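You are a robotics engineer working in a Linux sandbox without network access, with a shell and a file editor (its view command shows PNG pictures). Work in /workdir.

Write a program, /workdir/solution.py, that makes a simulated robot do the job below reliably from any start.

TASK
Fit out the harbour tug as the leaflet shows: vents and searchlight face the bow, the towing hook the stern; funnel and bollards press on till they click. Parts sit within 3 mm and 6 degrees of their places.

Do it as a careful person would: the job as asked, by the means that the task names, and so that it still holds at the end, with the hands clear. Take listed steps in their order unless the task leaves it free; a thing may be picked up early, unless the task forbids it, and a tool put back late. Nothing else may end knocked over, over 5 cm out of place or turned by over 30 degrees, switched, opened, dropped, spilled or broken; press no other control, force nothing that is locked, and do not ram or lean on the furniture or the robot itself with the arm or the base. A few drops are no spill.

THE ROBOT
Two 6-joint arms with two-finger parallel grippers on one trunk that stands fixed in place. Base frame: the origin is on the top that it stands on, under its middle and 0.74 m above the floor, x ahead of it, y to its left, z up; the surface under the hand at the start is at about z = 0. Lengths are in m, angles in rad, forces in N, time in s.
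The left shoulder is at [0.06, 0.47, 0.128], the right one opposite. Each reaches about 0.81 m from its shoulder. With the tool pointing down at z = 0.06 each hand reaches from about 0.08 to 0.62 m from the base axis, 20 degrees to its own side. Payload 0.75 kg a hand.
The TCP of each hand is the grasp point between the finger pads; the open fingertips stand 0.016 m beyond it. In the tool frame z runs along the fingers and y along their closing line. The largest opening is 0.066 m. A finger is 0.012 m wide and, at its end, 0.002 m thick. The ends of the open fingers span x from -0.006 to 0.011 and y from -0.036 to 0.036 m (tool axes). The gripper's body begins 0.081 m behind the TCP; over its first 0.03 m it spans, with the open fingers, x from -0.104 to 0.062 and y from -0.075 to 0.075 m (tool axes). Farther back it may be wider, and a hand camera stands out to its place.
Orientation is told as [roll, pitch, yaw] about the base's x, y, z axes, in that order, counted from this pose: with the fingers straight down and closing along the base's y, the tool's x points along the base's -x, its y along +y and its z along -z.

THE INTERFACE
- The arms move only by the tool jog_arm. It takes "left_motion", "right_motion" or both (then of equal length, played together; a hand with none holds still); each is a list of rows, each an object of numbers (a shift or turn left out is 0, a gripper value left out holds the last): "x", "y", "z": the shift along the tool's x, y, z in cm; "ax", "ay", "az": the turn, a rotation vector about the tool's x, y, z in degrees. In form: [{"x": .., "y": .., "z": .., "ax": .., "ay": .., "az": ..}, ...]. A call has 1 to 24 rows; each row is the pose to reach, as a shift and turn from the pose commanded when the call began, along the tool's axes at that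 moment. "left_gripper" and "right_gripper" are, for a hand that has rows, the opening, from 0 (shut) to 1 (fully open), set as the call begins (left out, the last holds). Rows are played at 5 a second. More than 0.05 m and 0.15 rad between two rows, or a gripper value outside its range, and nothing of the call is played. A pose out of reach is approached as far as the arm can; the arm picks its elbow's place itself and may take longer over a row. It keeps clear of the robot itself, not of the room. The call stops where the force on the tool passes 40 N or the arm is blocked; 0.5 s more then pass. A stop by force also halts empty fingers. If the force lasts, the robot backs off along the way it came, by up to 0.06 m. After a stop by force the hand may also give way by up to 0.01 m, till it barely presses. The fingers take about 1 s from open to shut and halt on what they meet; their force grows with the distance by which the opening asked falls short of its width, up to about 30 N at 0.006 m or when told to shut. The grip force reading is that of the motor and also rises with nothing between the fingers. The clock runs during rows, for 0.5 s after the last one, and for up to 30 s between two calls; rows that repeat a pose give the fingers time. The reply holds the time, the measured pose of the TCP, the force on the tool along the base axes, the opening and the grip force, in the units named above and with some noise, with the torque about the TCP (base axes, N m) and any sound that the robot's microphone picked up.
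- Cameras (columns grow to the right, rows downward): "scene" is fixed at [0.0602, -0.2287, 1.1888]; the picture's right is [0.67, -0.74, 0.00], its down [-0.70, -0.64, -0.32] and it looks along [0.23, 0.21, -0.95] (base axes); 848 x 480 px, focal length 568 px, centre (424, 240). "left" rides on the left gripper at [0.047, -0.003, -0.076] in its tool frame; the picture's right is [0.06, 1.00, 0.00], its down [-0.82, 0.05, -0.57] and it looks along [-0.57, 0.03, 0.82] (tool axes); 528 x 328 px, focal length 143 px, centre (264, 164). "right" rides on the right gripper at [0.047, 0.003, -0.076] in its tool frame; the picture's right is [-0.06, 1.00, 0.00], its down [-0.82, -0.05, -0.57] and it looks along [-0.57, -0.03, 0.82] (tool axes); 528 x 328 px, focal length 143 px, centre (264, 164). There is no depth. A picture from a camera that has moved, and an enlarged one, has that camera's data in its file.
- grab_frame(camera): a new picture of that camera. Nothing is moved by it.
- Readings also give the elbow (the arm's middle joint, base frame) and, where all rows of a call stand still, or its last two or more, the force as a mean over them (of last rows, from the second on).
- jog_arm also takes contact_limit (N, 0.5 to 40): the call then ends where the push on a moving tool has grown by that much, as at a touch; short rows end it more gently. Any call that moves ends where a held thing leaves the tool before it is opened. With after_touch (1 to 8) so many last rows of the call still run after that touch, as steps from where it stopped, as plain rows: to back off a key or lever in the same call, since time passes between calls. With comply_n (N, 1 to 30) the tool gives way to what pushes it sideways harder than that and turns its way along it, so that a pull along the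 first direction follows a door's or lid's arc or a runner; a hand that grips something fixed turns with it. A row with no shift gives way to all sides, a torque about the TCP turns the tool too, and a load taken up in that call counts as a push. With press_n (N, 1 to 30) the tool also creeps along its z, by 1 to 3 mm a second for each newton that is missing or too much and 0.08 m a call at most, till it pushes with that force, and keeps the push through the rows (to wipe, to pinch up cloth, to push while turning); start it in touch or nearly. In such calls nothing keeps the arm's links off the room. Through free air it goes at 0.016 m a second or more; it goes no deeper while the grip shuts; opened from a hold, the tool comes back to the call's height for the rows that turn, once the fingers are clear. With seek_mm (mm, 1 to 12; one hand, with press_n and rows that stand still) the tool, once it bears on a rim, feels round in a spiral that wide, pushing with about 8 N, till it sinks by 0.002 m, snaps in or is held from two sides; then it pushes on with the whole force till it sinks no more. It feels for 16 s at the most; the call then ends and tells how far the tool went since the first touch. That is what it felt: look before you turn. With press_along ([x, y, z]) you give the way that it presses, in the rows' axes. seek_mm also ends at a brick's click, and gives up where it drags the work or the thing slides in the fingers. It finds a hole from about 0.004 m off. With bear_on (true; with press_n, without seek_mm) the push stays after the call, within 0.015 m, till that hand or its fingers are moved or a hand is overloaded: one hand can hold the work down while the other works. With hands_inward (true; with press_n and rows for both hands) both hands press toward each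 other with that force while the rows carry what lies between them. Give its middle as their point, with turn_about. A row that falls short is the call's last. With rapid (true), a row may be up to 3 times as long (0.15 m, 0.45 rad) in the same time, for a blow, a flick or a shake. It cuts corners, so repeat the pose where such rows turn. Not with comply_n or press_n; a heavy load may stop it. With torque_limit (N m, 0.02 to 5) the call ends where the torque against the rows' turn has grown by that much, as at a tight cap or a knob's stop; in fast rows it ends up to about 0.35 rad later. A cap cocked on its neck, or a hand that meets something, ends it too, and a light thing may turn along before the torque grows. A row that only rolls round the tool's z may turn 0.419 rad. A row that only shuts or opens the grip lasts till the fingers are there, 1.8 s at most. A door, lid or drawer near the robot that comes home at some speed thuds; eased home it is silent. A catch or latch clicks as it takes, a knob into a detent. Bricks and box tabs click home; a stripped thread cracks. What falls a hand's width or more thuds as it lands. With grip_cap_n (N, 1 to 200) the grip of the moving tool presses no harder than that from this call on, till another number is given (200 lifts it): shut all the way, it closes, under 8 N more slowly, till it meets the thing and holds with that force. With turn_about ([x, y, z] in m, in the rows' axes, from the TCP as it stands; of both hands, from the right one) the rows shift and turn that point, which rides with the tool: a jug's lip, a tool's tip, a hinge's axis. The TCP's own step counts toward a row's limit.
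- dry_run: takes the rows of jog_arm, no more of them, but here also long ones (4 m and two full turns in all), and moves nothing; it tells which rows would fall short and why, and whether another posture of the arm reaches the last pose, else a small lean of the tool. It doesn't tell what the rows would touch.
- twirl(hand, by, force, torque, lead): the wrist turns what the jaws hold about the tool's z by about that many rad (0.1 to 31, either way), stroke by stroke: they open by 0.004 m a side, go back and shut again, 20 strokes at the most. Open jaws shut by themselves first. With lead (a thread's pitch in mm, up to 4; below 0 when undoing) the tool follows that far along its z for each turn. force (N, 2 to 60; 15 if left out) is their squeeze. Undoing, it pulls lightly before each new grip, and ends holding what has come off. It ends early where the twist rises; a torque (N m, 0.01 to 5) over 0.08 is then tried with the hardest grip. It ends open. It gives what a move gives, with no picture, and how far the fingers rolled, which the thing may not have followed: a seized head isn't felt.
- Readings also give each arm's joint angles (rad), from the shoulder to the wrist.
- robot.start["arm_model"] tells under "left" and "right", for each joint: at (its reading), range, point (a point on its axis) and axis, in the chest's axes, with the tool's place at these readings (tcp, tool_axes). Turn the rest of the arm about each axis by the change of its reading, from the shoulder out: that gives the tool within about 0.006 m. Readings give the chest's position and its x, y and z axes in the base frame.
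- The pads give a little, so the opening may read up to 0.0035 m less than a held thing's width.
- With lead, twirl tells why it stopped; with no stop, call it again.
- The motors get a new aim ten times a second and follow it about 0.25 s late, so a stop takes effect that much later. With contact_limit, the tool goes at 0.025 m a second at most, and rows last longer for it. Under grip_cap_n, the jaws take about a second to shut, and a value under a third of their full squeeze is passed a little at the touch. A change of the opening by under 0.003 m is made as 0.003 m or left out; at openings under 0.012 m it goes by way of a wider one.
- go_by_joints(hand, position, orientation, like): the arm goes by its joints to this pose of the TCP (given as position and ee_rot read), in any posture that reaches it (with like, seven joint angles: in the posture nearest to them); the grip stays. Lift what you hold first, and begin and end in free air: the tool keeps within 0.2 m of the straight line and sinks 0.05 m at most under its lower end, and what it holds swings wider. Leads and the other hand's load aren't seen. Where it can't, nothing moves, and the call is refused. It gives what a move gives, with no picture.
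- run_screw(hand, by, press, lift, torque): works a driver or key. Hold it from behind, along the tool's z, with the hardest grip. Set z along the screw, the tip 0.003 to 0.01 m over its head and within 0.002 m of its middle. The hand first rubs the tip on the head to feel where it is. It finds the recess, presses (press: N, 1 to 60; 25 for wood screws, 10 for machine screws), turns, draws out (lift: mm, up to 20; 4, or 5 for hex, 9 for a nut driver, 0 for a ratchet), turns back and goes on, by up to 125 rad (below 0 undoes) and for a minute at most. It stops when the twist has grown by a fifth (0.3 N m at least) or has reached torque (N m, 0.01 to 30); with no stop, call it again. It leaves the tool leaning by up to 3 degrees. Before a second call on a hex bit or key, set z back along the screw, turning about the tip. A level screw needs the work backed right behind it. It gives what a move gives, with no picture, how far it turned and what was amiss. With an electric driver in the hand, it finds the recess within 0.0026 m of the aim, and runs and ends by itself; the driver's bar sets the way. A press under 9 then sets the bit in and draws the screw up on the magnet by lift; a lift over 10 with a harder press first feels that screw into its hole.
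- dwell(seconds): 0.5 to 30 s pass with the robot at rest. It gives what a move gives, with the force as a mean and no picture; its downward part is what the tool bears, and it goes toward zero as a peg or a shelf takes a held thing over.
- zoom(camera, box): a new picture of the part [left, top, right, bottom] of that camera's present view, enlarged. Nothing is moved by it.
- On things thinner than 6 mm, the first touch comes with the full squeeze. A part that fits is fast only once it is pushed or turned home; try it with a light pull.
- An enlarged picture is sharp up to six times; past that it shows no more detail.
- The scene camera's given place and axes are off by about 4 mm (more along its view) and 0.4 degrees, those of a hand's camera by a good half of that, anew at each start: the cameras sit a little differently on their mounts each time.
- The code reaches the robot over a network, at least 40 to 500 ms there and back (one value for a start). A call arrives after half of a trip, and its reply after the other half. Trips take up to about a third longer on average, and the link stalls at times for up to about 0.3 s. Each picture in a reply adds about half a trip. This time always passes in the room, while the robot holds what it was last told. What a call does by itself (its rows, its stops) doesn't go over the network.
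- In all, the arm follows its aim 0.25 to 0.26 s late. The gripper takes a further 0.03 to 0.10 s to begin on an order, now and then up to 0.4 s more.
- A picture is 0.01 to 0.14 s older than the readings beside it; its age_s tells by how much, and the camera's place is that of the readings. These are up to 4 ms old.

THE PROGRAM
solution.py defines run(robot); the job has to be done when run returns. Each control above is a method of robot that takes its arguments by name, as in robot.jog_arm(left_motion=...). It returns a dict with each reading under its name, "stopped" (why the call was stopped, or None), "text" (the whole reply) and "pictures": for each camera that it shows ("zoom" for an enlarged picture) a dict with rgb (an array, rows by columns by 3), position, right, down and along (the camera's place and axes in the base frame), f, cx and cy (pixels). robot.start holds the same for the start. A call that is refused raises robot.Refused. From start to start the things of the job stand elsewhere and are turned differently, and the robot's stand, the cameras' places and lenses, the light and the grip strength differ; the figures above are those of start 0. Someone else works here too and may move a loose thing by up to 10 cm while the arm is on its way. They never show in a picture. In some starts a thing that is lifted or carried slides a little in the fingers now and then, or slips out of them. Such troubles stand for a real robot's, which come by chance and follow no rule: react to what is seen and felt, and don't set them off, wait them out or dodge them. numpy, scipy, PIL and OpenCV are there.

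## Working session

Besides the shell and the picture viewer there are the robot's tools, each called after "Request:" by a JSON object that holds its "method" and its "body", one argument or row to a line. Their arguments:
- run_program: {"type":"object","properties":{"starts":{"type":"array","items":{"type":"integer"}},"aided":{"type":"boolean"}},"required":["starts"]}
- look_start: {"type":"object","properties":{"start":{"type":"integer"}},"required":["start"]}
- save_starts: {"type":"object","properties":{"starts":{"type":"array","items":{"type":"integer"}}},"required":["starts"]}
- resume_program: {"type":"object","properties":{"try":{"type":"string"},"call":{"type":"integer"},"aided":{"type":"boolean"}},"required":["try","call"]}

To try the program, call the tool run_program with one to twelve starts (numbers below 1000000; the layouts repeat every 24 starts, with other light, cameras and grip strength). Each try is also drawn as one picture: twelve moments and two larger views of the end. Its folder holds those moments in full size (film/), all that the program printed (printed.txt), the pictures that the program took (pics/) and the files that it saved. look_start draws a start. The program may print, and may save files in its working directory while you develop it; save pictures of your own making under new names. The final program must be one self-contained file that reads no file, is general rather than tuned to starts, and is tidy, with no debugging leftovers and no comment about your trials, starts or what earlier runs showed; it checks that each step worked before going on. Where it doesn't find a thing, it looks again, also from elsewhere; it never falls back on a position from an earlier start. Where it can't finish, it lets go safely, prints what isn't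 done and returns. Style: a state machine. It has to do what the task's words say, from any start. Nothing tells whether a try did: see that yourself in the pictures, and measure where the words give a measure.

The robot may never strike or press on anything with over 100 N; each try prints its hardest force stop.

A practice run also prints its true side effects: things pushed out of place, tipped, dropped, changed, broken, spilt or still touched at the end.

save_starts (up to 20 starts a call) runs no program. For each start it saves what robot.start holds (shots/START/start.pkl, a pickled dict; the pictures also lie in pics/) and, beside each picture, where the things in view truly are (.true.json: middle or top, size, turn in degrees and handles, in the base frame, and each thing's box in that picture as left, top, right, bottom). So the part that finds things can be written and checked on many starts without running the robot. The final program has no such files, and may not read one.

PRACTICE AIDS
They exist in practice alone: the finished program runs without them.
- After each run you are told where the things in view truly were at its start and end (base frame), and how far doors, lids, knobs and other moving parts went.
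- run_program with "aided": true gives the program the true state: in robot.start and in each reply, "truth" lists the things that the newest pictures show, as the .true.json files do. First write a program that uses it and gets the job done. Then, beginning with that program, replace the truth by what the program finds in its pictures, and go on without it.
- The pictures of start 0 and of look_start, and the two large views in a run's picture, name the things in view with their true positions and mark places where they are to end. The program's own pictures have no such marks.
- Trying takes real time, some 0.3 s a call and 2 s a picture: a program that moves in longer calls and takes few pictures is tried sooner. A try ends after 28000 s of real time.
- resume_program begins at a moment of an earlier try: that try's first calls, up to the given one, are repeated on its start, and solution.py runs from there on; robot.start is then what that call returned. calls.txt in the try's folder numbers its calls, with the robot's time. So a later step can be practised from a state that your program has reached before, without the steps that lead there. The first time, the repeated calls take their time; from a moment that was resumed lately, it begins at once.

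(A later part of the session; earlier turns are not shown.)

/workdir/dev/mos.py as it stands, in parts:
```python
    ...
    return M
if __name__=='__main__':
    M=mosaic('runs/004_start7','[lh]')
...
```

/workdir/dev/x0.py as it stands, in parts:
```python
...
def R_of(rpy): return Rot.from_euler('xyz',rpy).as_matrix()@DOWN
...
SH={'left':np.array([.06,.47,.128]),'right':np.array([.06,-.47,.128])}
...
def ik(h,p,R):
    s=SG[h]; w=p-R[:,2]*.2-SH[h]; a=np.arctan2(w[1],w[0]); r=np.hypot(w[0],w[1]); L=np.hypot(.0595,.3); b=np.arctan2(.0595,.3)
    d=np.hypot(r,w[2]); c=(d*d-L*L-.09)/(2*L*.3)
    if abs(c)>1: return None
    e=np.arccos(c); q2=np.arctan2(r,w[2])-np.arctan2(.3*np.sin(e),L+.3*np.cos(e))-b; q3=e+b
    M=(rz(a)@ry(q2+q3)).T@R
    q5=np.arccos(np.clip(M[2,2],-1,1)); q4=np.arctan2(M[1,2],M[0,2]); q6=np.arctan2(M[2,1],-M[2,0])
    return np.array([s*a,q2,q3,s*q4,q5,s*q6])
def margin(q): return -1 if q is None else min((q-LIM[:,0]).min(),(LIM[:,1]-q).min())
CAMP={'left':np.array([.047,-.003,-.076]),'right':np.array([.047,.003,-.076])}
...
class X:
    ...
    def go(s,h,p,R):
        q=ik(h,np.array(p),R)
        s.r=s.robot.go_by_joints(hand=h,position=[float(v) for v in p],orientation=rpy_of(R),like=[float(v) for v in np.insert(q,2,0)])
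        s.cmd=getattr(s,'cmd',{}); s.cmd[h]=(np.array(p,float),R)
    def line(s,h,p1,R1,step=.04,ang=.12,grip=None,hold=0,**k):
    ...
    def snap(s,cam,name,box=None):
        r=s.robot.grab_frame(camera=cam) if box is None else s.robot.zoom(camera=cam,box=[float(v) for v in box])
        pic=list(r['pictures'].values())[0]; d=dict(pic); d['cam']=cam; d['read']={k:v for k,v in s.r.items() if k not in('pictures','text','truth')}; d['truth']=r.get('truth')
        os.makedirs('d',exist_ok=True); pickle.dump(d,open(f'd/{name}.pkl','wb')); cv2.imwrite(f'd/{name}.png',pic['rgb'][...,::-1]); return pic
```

View /workdir/t_leaf.png

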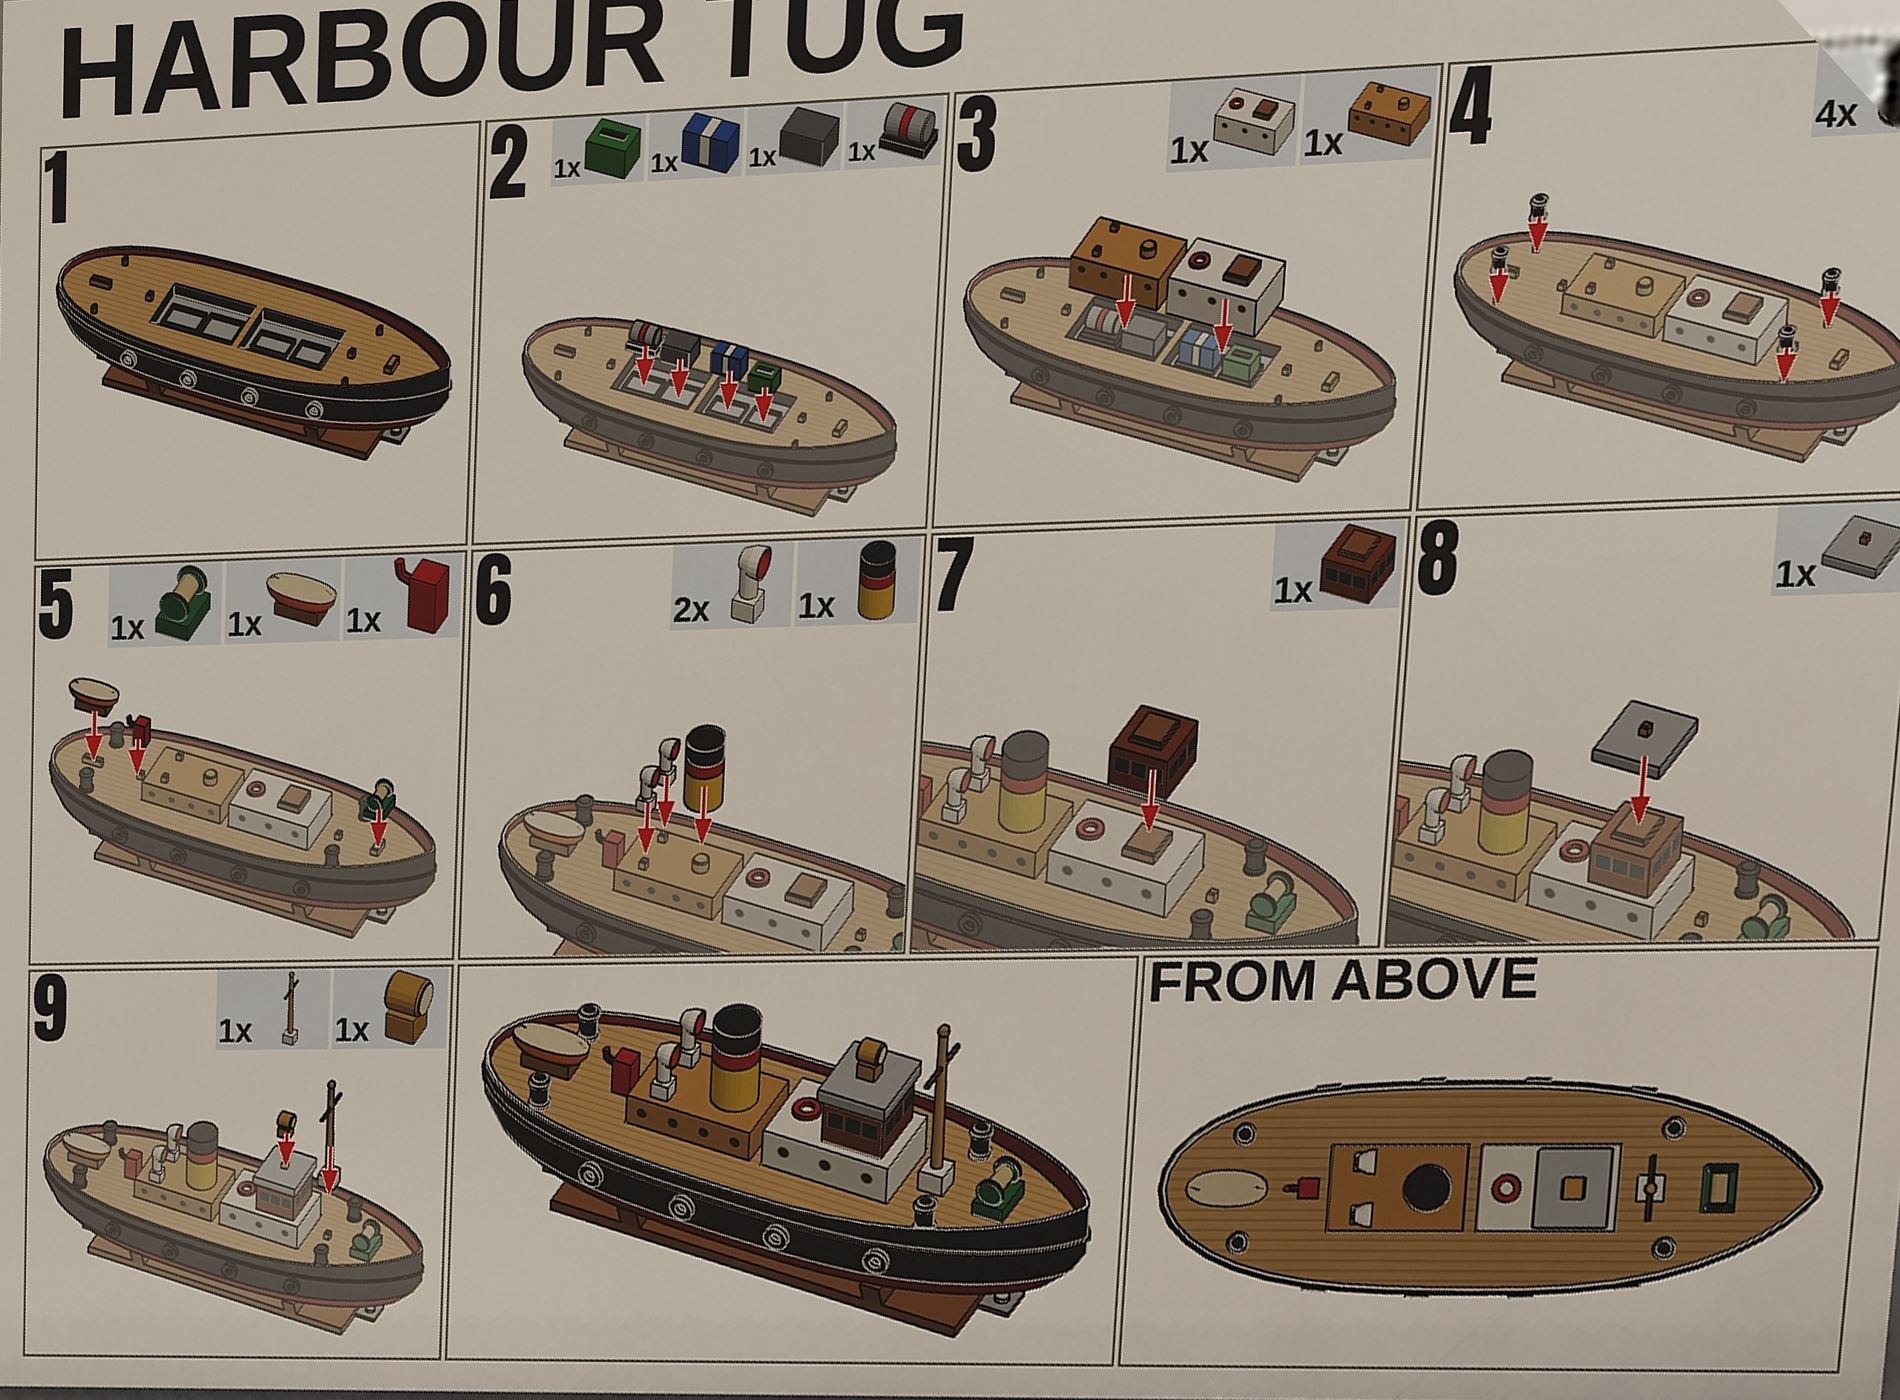

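```bash
cd /workdir; python3 -c "
import cv2,numpy as np
M=cv2.imread('t_mos.png')
c=np.array([376,208])*6
A=cv2.getRotationMatrix2D((float(c[0]),float(c[1])),-53.5,1.2); A[:,2]+=np.array([950,380])-c
cv2.imwrite('t1.png',cv2.warpAffine(M,A,(1900,760),flags=cv2.INTER_CUBIC))
"
```

```text
(no output)
```

View /workdir/t1.png

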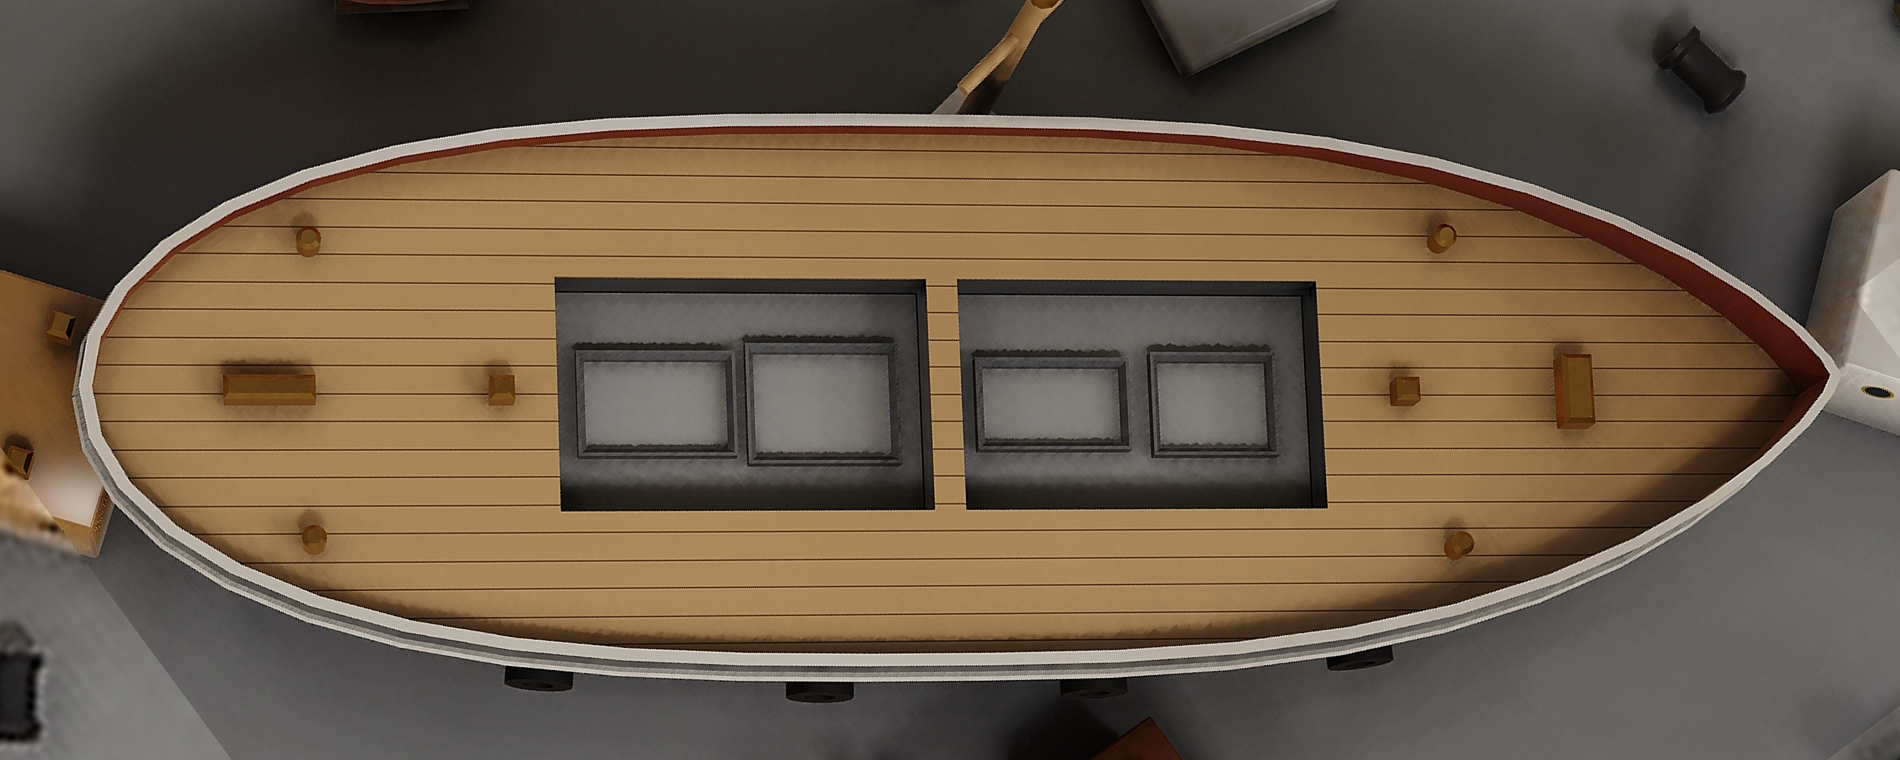

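```bash
cd /workdir; cat dev/x0.py > solution.py; cat >> solution.py <<'E'
HOME={'left':([0.2,0.62,0.3],R_of([0,0,0.5])),'right':([0.2,-0.62,0.3],R_of([0,0,-0.5]))}
def run(robot):
    x=X(robot)
    for h in HOME: x.go(h,*HOME[h])
    x.snap('scene','scene')
    things=list(x.truth)
    for h in HOME:
      for i,o in enumerate(things):
        c=np.array(o['centre'])
        if (h=='left')!=(c[1]>0): continue
        nm=o['name'].replace(' ','_')+str(i)
        az0=np.arctan2(c[1]-SH[h][1],c[0]-SH[h][0]); k=0
        for da in (-1.3,0,1.3):
            for pitch in (-0.35,-0.2,0):
                R=R_of([0,pitch,az0+da])
                d=max(0.12,o['size'][2]*1.3,o['size'][0]*1.6)
                ray=np.array([-0.28,0,0.96]); 
                p=c-R@(CAMP[h]+ray*(d+0.04))
                if margin(ik(h,p,R))>0.05: break
            else: continue
            up=np.array([p[0],p[1],0.22]); 
            if margin(ik(h,up,R))<0.02: up[2]=0.16
            try: x.go(h,up,R)
            except Exception as e: print(nm,e); continue
            x.line(h,p,R,contact_limit=30) if 0 else x.line(h,p,R)
            x.snap(h,f'{nm}_{k}',[264-75,112-47,264+75,112+47]); k+=1
            x.line(h,up,R)
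      x.go(h,*HOME[h])
E
cat > dev/sheet.py <<'E'
import sys,glob,cv2,numpy as np,os
def sheet(files,out,cols=4,w=None,crop=None):
    ims=[]
    for f in files:
        im=cv2.imread(f) if isinstance(f,str) else f
        if crop: im=im[crop[1]:crop[3],crop[0]:crop[2]]
        if w: im=cv2.resize(im,(w,int(im.shape[0]*w/im.shape[1])),interpolation=cv2.INTER_AREA if w<im.shape[1] else cv2.INTER_CUBIC)
        im=im.copy()
        if isinstance(f,str): cv2.putText(im,os.path.basename(f)[:-4],(3,12),0,0.42,(0,255,255),1)
        ims.append(im)
    H=max(i.shape[0] for i in ims);W=max(i.shape[1] for i in ims)
    M=np.zeros((H*((len(ims)+cols-1)//cols),W*cols,3),np.uint8)
    for k,i in enumerate(ims): M[k//cols*H:k//cols*H+i.shape[0],k%cols*W:k%cols*W+i.shape[1]]=i
    cv2.imwrite(out,M)
if __name__=='__main__':
    sheet(sys.argv[4:],sys.argv[1],int(sys.argv[2]),int(sys.argv[3]) or None)
E
```

```text
(no output)
```

Request:
{"method": "run_program", "body": {
  "starts": [11],
  "aided": true
}}

```text
start 11: the program ran to its end; ended at 241 s after 189 calls; force stops 1, the hardest at 40 N; side effects: none; picture: runs/005_start11/film.png
truly, at the start (base frame, m): ballast weight middle [0.226, 0.144, 0.011], turned -83.0 degrees; drive motor middle [0.439, 0.121, 0.014], turned -177.0 degrees; battery pack middle [0.053, -0.095, 0.013], turned -173.0 degrees; radio receiver middle [0.252, -0.448, 0.011], turned -39.0 degrees; engine casing middle [0.204, 0.275, 0.023], turned 63.0 degrees; cowl vent middle [0.207, -0.143, 0.021], turned -63.0 degrees; cowl vent middle [0.201, 0.03, 0.021], turned -102.0 degrees; deckhouse middle [0.369, -0.358, 0.025], turned 168.0 degrees; wheelhouse middle [0.142, -0.302, 0.02], turned -101.0 degrees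; wheelhouse roof middle [-0.051, -0.285, 0.01], turned -112.0 degrees; tug searchlight middle [0.232, -0.015, 0.013], turned -134.0 degrees; mast middle [0.44, -0.249, 0.065], turned -149.0 degrees; anchor winch middle [0.195, -0.201, 0.015], turned 111.0 degrees; towing post middle [0.153, -0.03, 0.014], turned -40.0 degrees; lifeboat middle [0.426, -0.001, 0.013], turned 0.0 degrees; funnel middle [0.331, 0.233, 0.016], turned 8.0 degrees
truly, at the end (base frame, m): ballast weight middle [0.226, 0.144, 0.011], turned -83.0 degrees; drive motor middle [0.439, 0.121, 0.014], turned -177.0 degrees; battery pack middle [0.053, -0.095, 0.013], turned -173.0 degrees; radio receiver middle [0.252, -0.448, 0.011], turned -39.0 degrees; engine casing middle [0.204, 0.275, 0.023], turned 63.0 degrees; cowl vent middle [0.207, -0.143, 0.021], turned -63.0 degrees; cowl vent middle [0.201, 0.03, 0.021], turned -102.0 degrees; deckhouse middle [0.369, -0.358, 0.025], turned 168.0 degrees; wheelhouse middle [0.142, -0.302, 0.02], turned -101.0 degrees; wheelhouse roof middle [-0.051, -0.285, 0.01], turned -112.0 degrees; tug searchlight middle [0.232, -0.015, 0.013], turned -134.0 degrees; mast middle [0.44, -0.249, 0.065], turned -149.0 degrees; anchor winch middle [0.195, -0.201, 0.015], turned 111.0 degrees; towing post middle [0.153, -0.03, 0.014], turned -40.0 degrees; lifeboat middle [0.426, -0.001, 0.013], turned 0.0 degrees; funnel middle [0.331, 0.233, 0.016], turned 8.0 degrees
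STOP stopped in row 4 (right hand): the force on the tool passed its limit at 40 N (the readings are from after the stop); the commanded pose is now the measured one
lifeboat14 index 2 is out of bounds for axis 0 with size 1
lifeboat14 index 2 is out of bounds for axis 0 with size 1
```

```bash
cd /workdir; ls runs/005_start11/d/*.png | wc -l; cd runs/005_start11/d; python3 /workdir/dev/sheet.py /workdir/t1.png 3 0 bal*png dri*png bat*png rad*png eng*png;  python3 /workdir/dev/sheet.py /workdir/t2.png 3 0 cow*png deck*png wheel*png;  python3 /workdir/dev/sheet.py /workdir/t3.png 3 0 tug*png mast*png anch*png tow*png life*png fun*png
```

```text
47
```

View /workdir/t1.png

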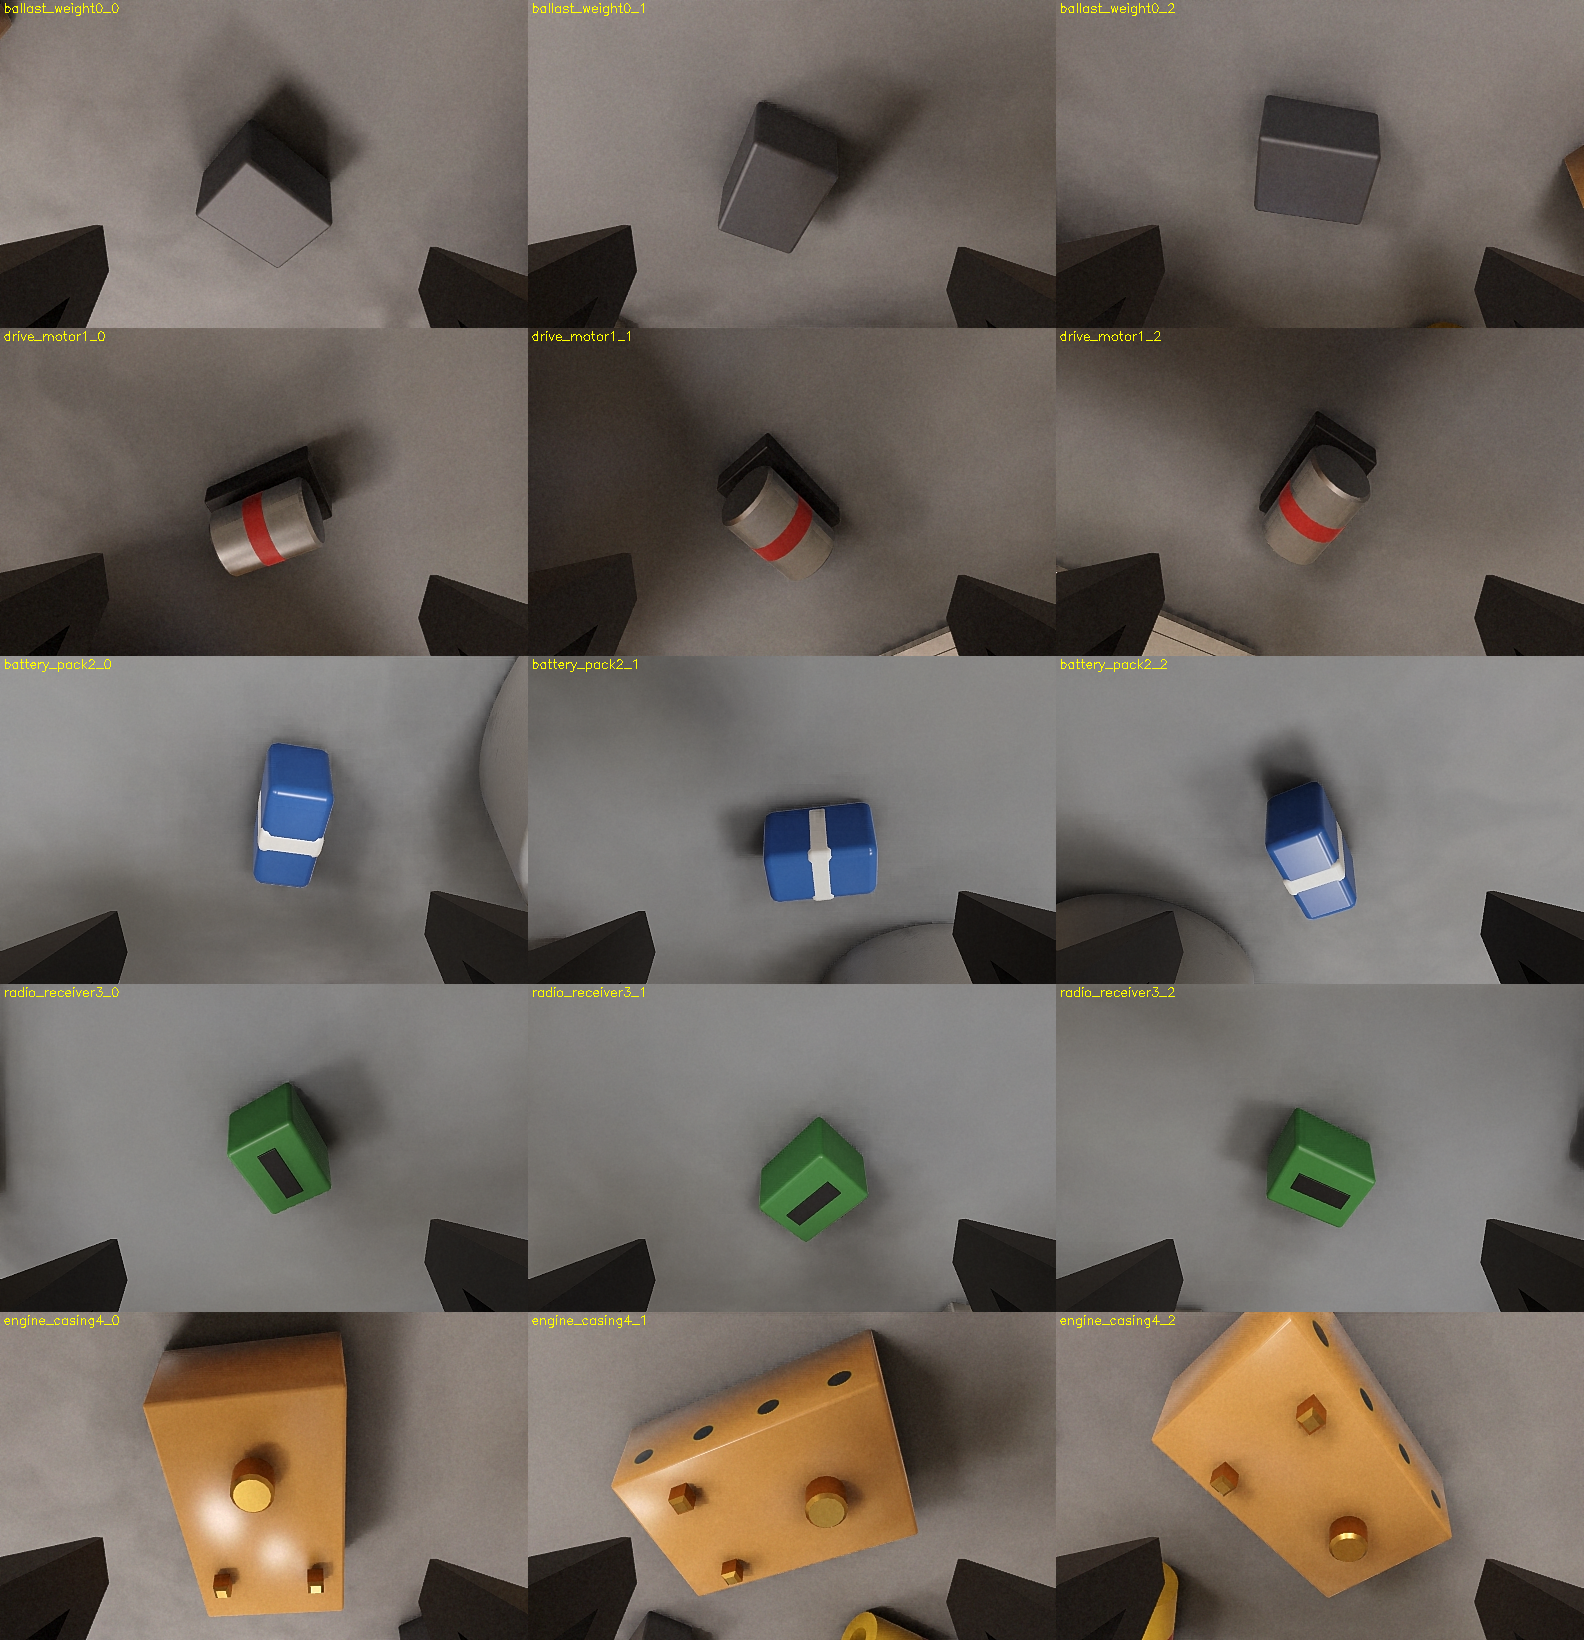

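View /workdir/t2.png

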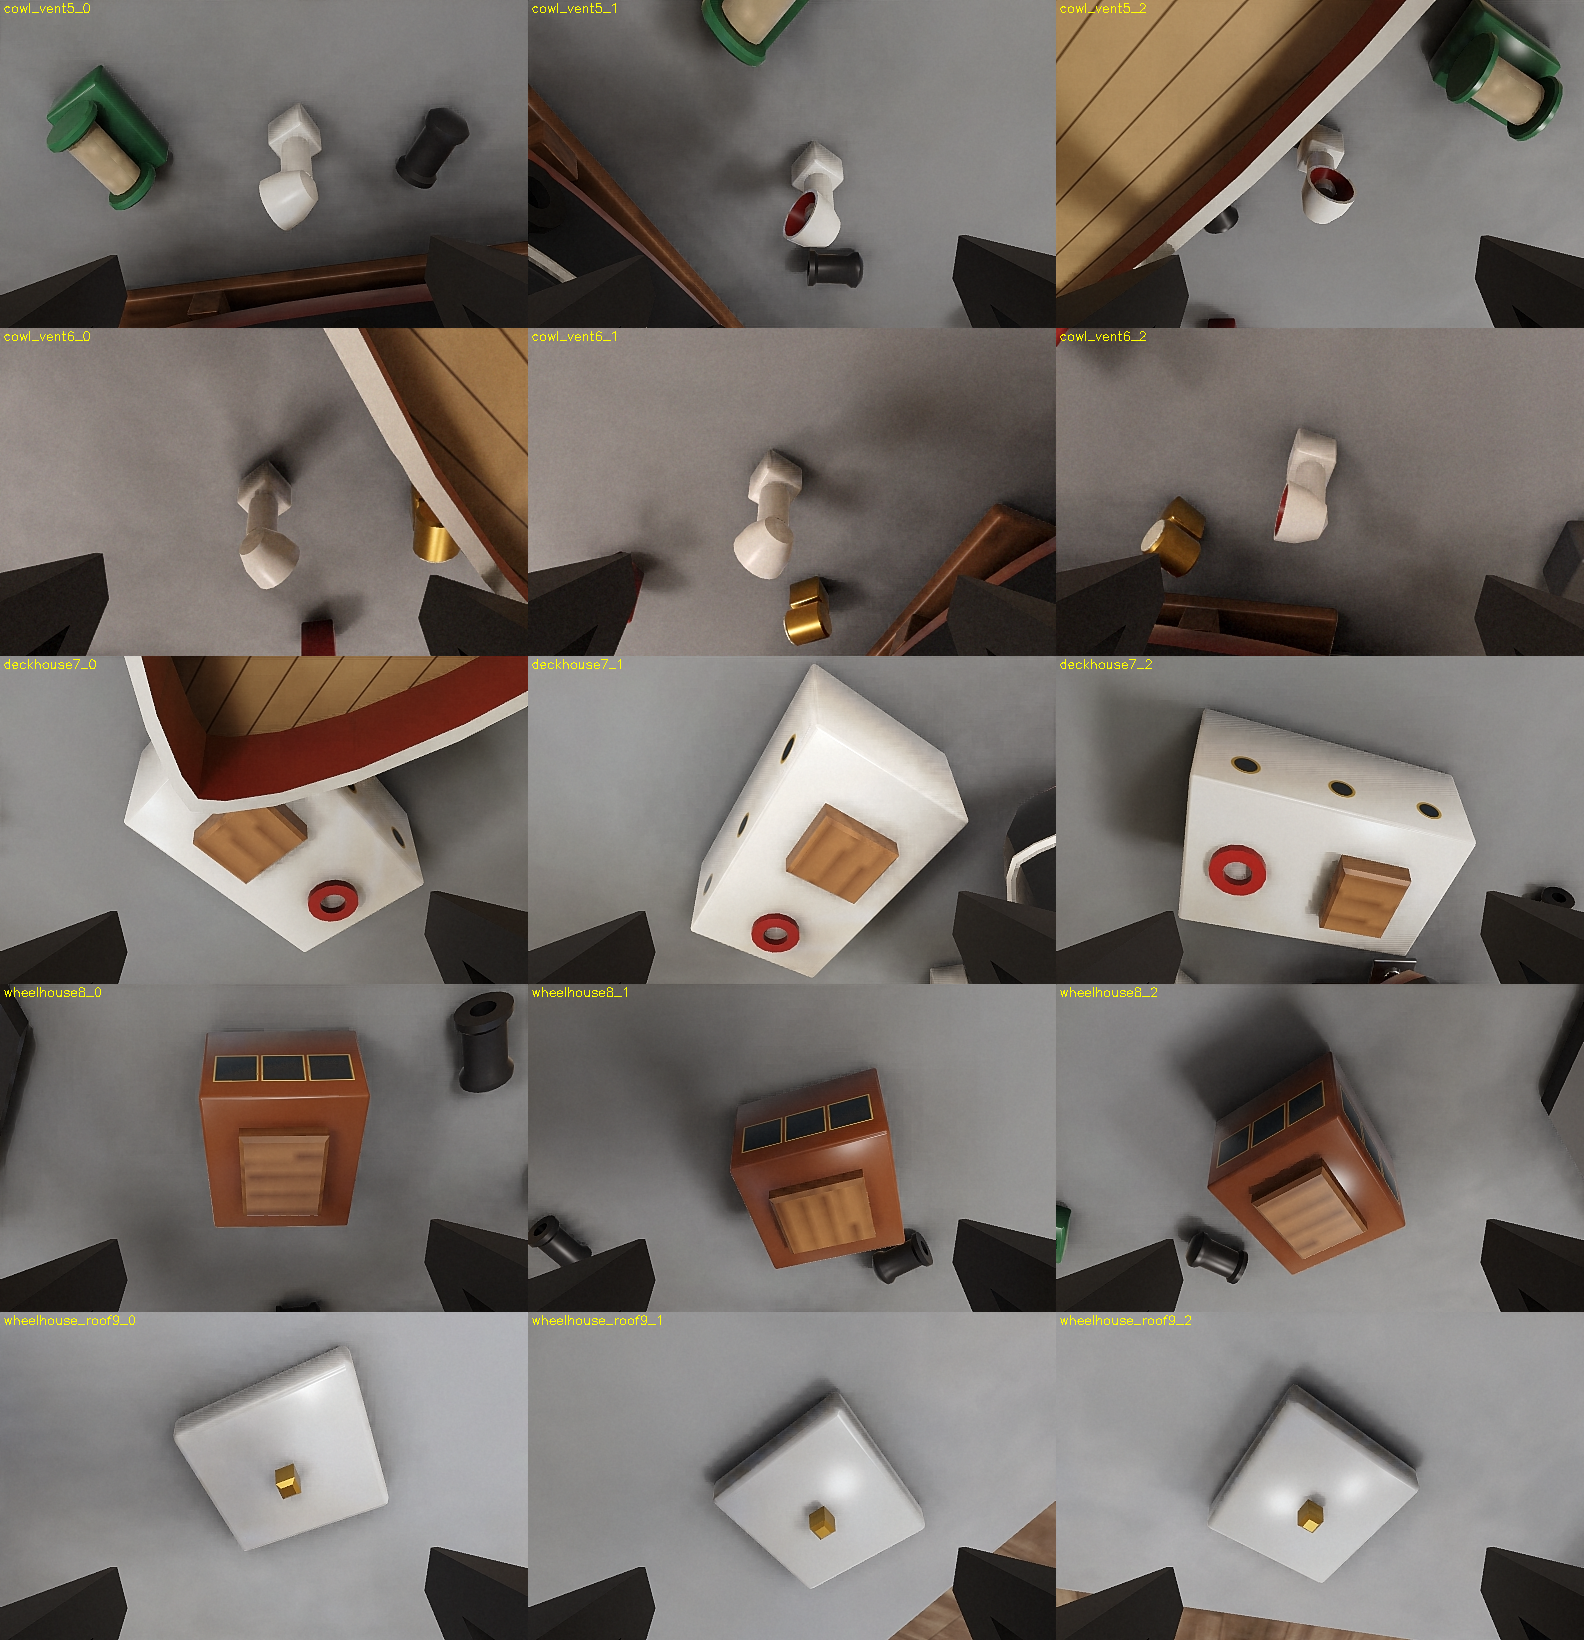

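View /workdir/t3.png

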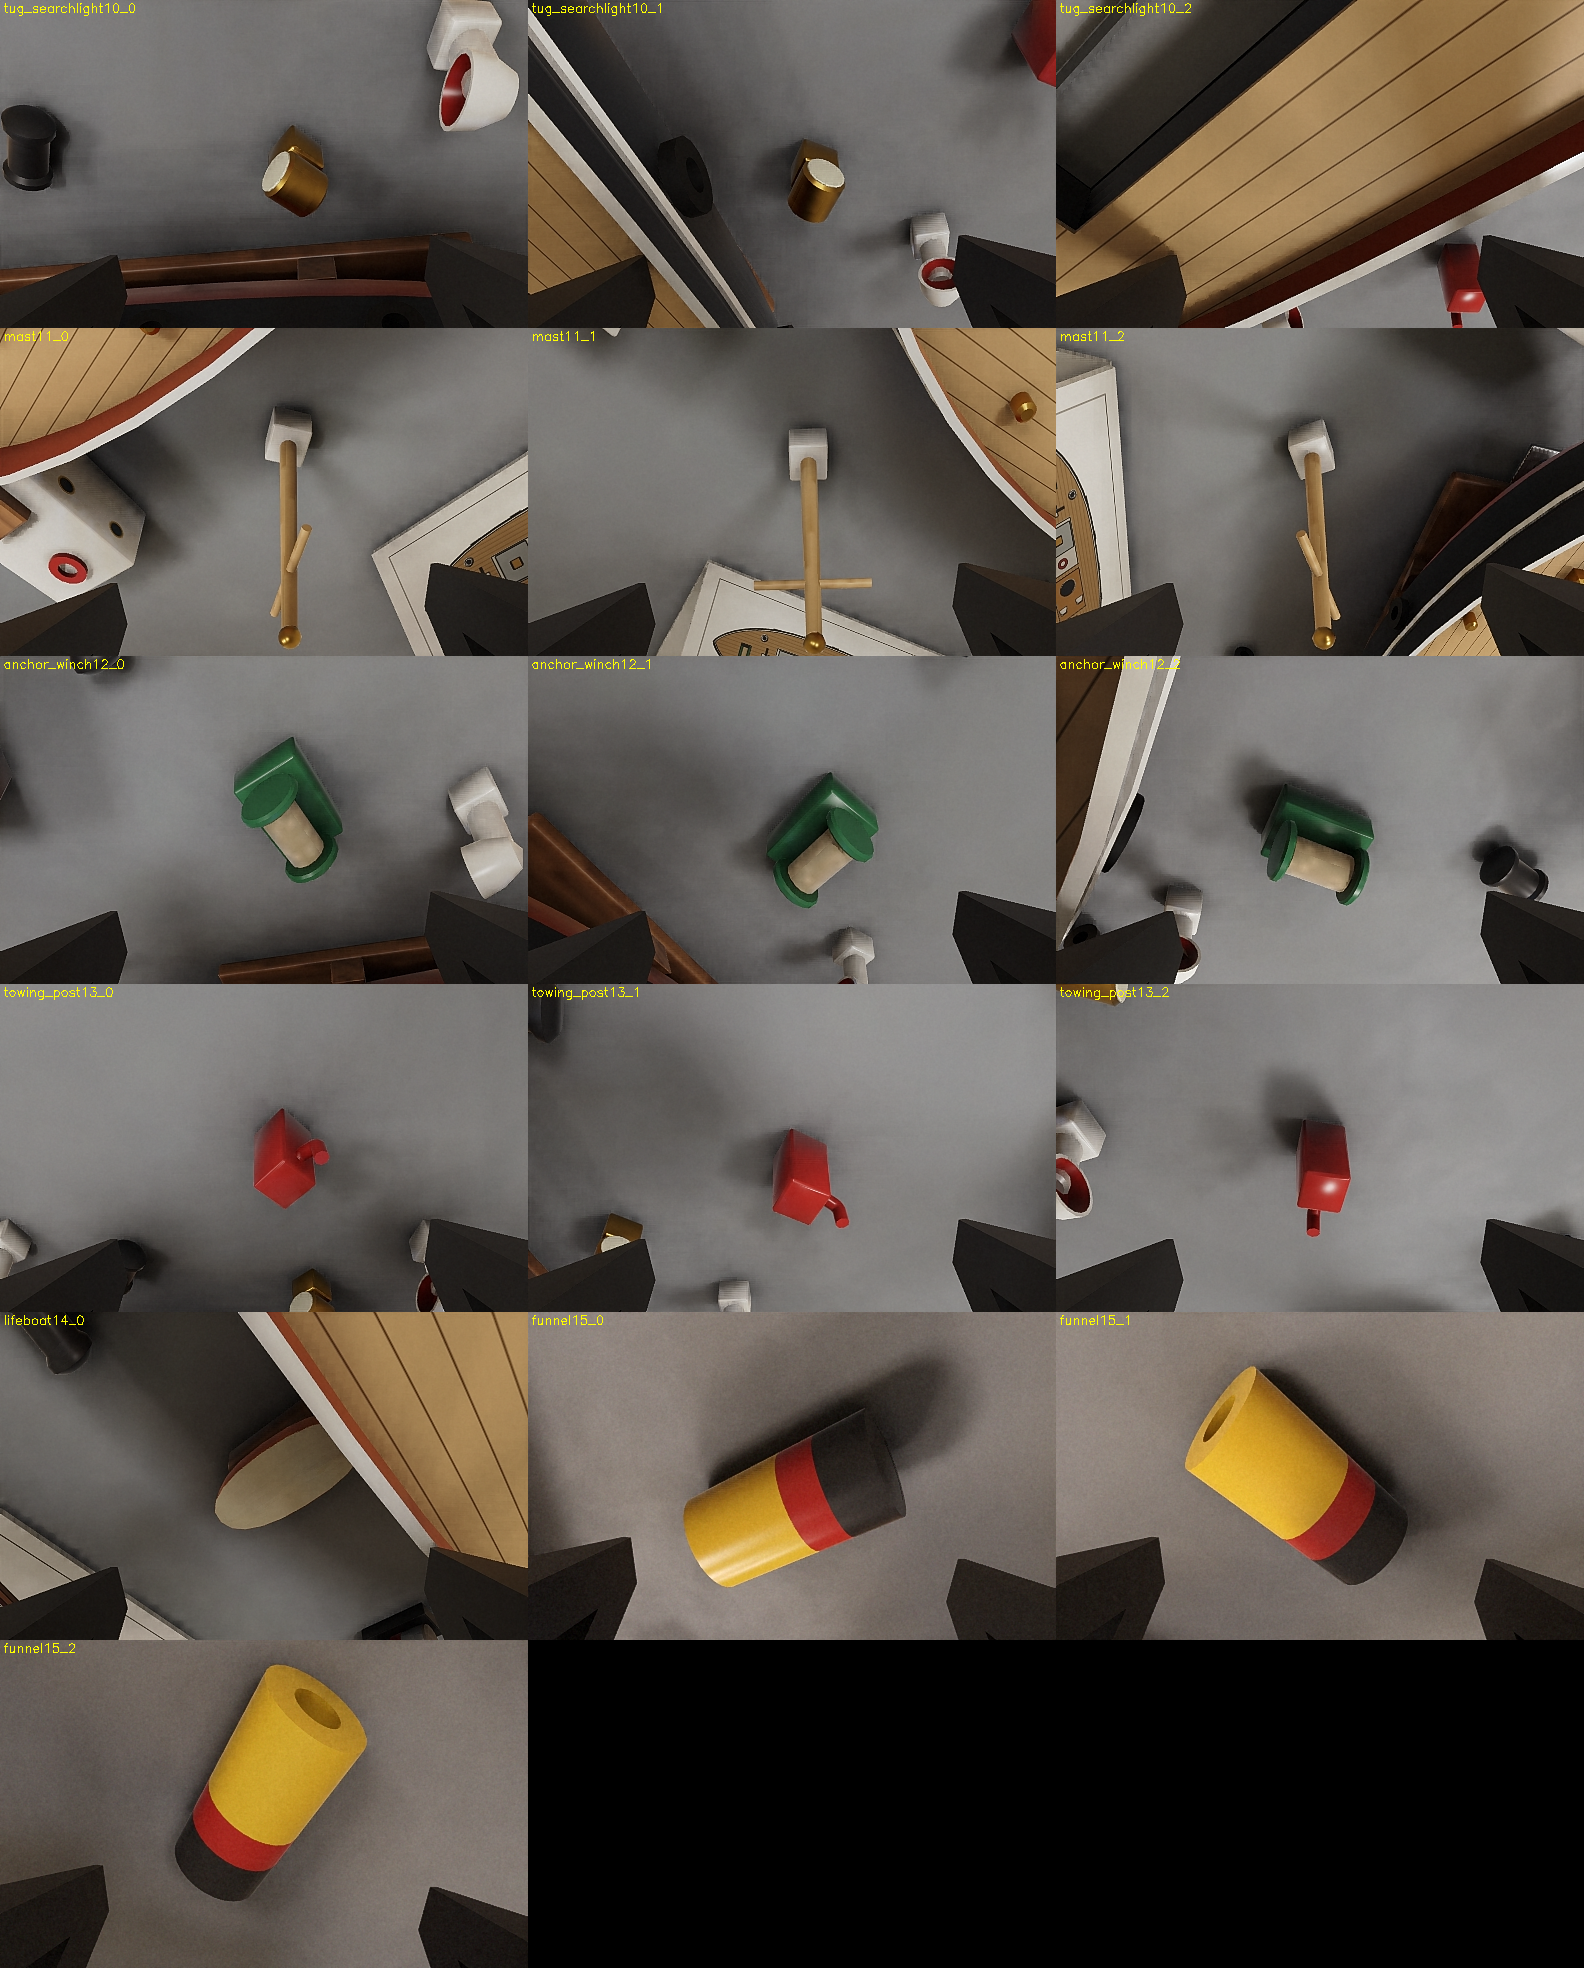

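```bash
cd /workdir
cat dev/x0.py > solution.py; cat >> solution.py <<'E'
HOME={'left':([0.2,0.62,0.3],R_of([0,0,0.5])),'right':([0.2,-0.62,0.3],R_of([0,0,-0.5]))}
def run(robot):
    x=X(robot); rng=np.random.default_rng(1)
    for h in HOME: x.go(h,*HOME[h])
    S=x.snap('scene','scene')
    x.snap('scene','scenez',[270,100,480,320])
    for h in HOME:
        k=0
        while k<30:
            sg=1 if h=='left' else -1
            look=np.array([0.28+rng.uniform(-.03,.03),0.04+sg*rng.uniform(-.02,.15),0.09])
            az0=np.arctan2(look[1]-SH[h][1],look[0]-SH[h][0])
            R=R_of([rng.uniform(-.4,.4),rng.uniform(-.5,.5),az0+rng.uniform(-2.5,2.5)])
            p=look-R@(CAMP[h]+np.array([-0.15,0,0.99])*rng.uniform(.19,.3))
            if p[2]<0.18 or p[0]>0.40 or p[0]<0.12 or margin(ik(h,p,R))<0.08: continue
            try: x.go(h,p+[0,0,0.03],R)
            except Exception as e: print(e); continue
            x.line(h,p+rng.uniform(-.02,.02,3),R)
            x.line(h,p,R,hold=2)
            x.snap(h,f'{h}{k:02d}',[264-150,0,264+150,186]); k+=1
        x.go(h,*HOME[h])
E
```

```text
(no output)
```

Request:
{"method": "run_program", "body": {
  "starts": [7]
}}

```text
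start 7: the program ran to its end; ended at 272 s after 247 calls; force stops 0; side effects: none; picture: runs/006_start7/film.png
truly, at the start (base frame, m): ballast weight middle [0.14, 0.234, 0.011], turned -35.0 degrees; drive motor middle [0.337, 0.423, 0.014], turned 7.0 degrees; battery pack middle [0.12, -0.15, 0.013], turned -154.0 degrees; radio receiver middle [0.088, -0.243, 0.011], turned 82.0 degrees; engine casing middle [0.286, 0.304, 0.023], turned 73.0 degrees; cowl vent middle [0.026, 0.187, 0.021], turned -28.0 degrees; cowl vent middle [0.155, 0.334, 0.021], turned -108.0 degrees; deckhouse middle [0.3, -0.248, 0.025], turned 72.0 degrees; wheelhouse middle [0.164, 0.004, 0.02], turned -56.0 degrees; wheelhouse roof middle [0.412, -0.036, 0.01], turned 115.0 degrees; tug searchlight middle [0.399, -0.243, 0.013], turned 29.0 degrees; mast middle [0.358, 0.039, 0.065], turned 44.0 degrees; anchor winch middle [0.169, -0.225, 0.015], turned 126.0 degrees; towing post middle [0.166, 0.069, 0.014], turned -125.0 degrees; lifeboat middle [0.401, 0.187, 0.013], turned 93.0 degrees; funnel middle [0.214, 0.445, 0.016], turned 0.0 degrees
truly, at the end (base frame, m): ballast weight middle [0.14, 0.234, 0.011], turned -35.0 degrees; drive motor middle [0.337, 0.423, 0.014], turned 7.0 degrees; battery pack middle [0.12, -0.15, 0.013], turned -154.0 degrees; radio receiver middle [0.088, -0.243, 0.011], turned 82.0 degrees; engine casing middle [0.286, 0.304, 0.023], turned 73.0 degrees; cowl vent middle [0.026, 0.187, 0.021], turned -28.0 degrees; cowl vent middle [0.155, 0.334, 0.021], turned -108.0 degrees; deckhouse middle [0.3, -0.248, 0.025], turned 72.0 degrees; wheelhouse middle [0.164, 0.004, 0.02], turned -56.0 degrees; wheelhouse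 roof middle [0.412, -0.036, 0.01], turned 115.0 degrees; tug searchlight middle [0.399, -0.243, 0.013], turned 29.0 degrees; mast middle [0.358, 0.039, 0.065], turned 44.0 degrees; anchor winch middle [0.169, -0.225, 0.015], turned 126.0 degrees; towing post middle [0.166, 0.069, 0.014], turned -125.0 degrees; lifeboat middle [0.401, 0.187, 0.013], turned 93.0 degrees; funnel middle [0.214, 0.445, 0.016], turned 0.0 degrees
index 2 is out of bounds for axis 0 with size 1
it found no way there; nothing moved
index 2 is out of bounds for axis 0 with size 1
index 2 is out of bounds for axis 0 with size 1
index 2 is out of bounds for axis 0 with size 1
index 2 is out of bounds for axis 0 with size 1
```

```bash
cd /workdir; cd runs/006_start7/d; python3 /workdir/dev/sheet.py /workdir/t1.png 3 0 left0[0-5].png right0[0-5].png
```

```text
(no output)
```

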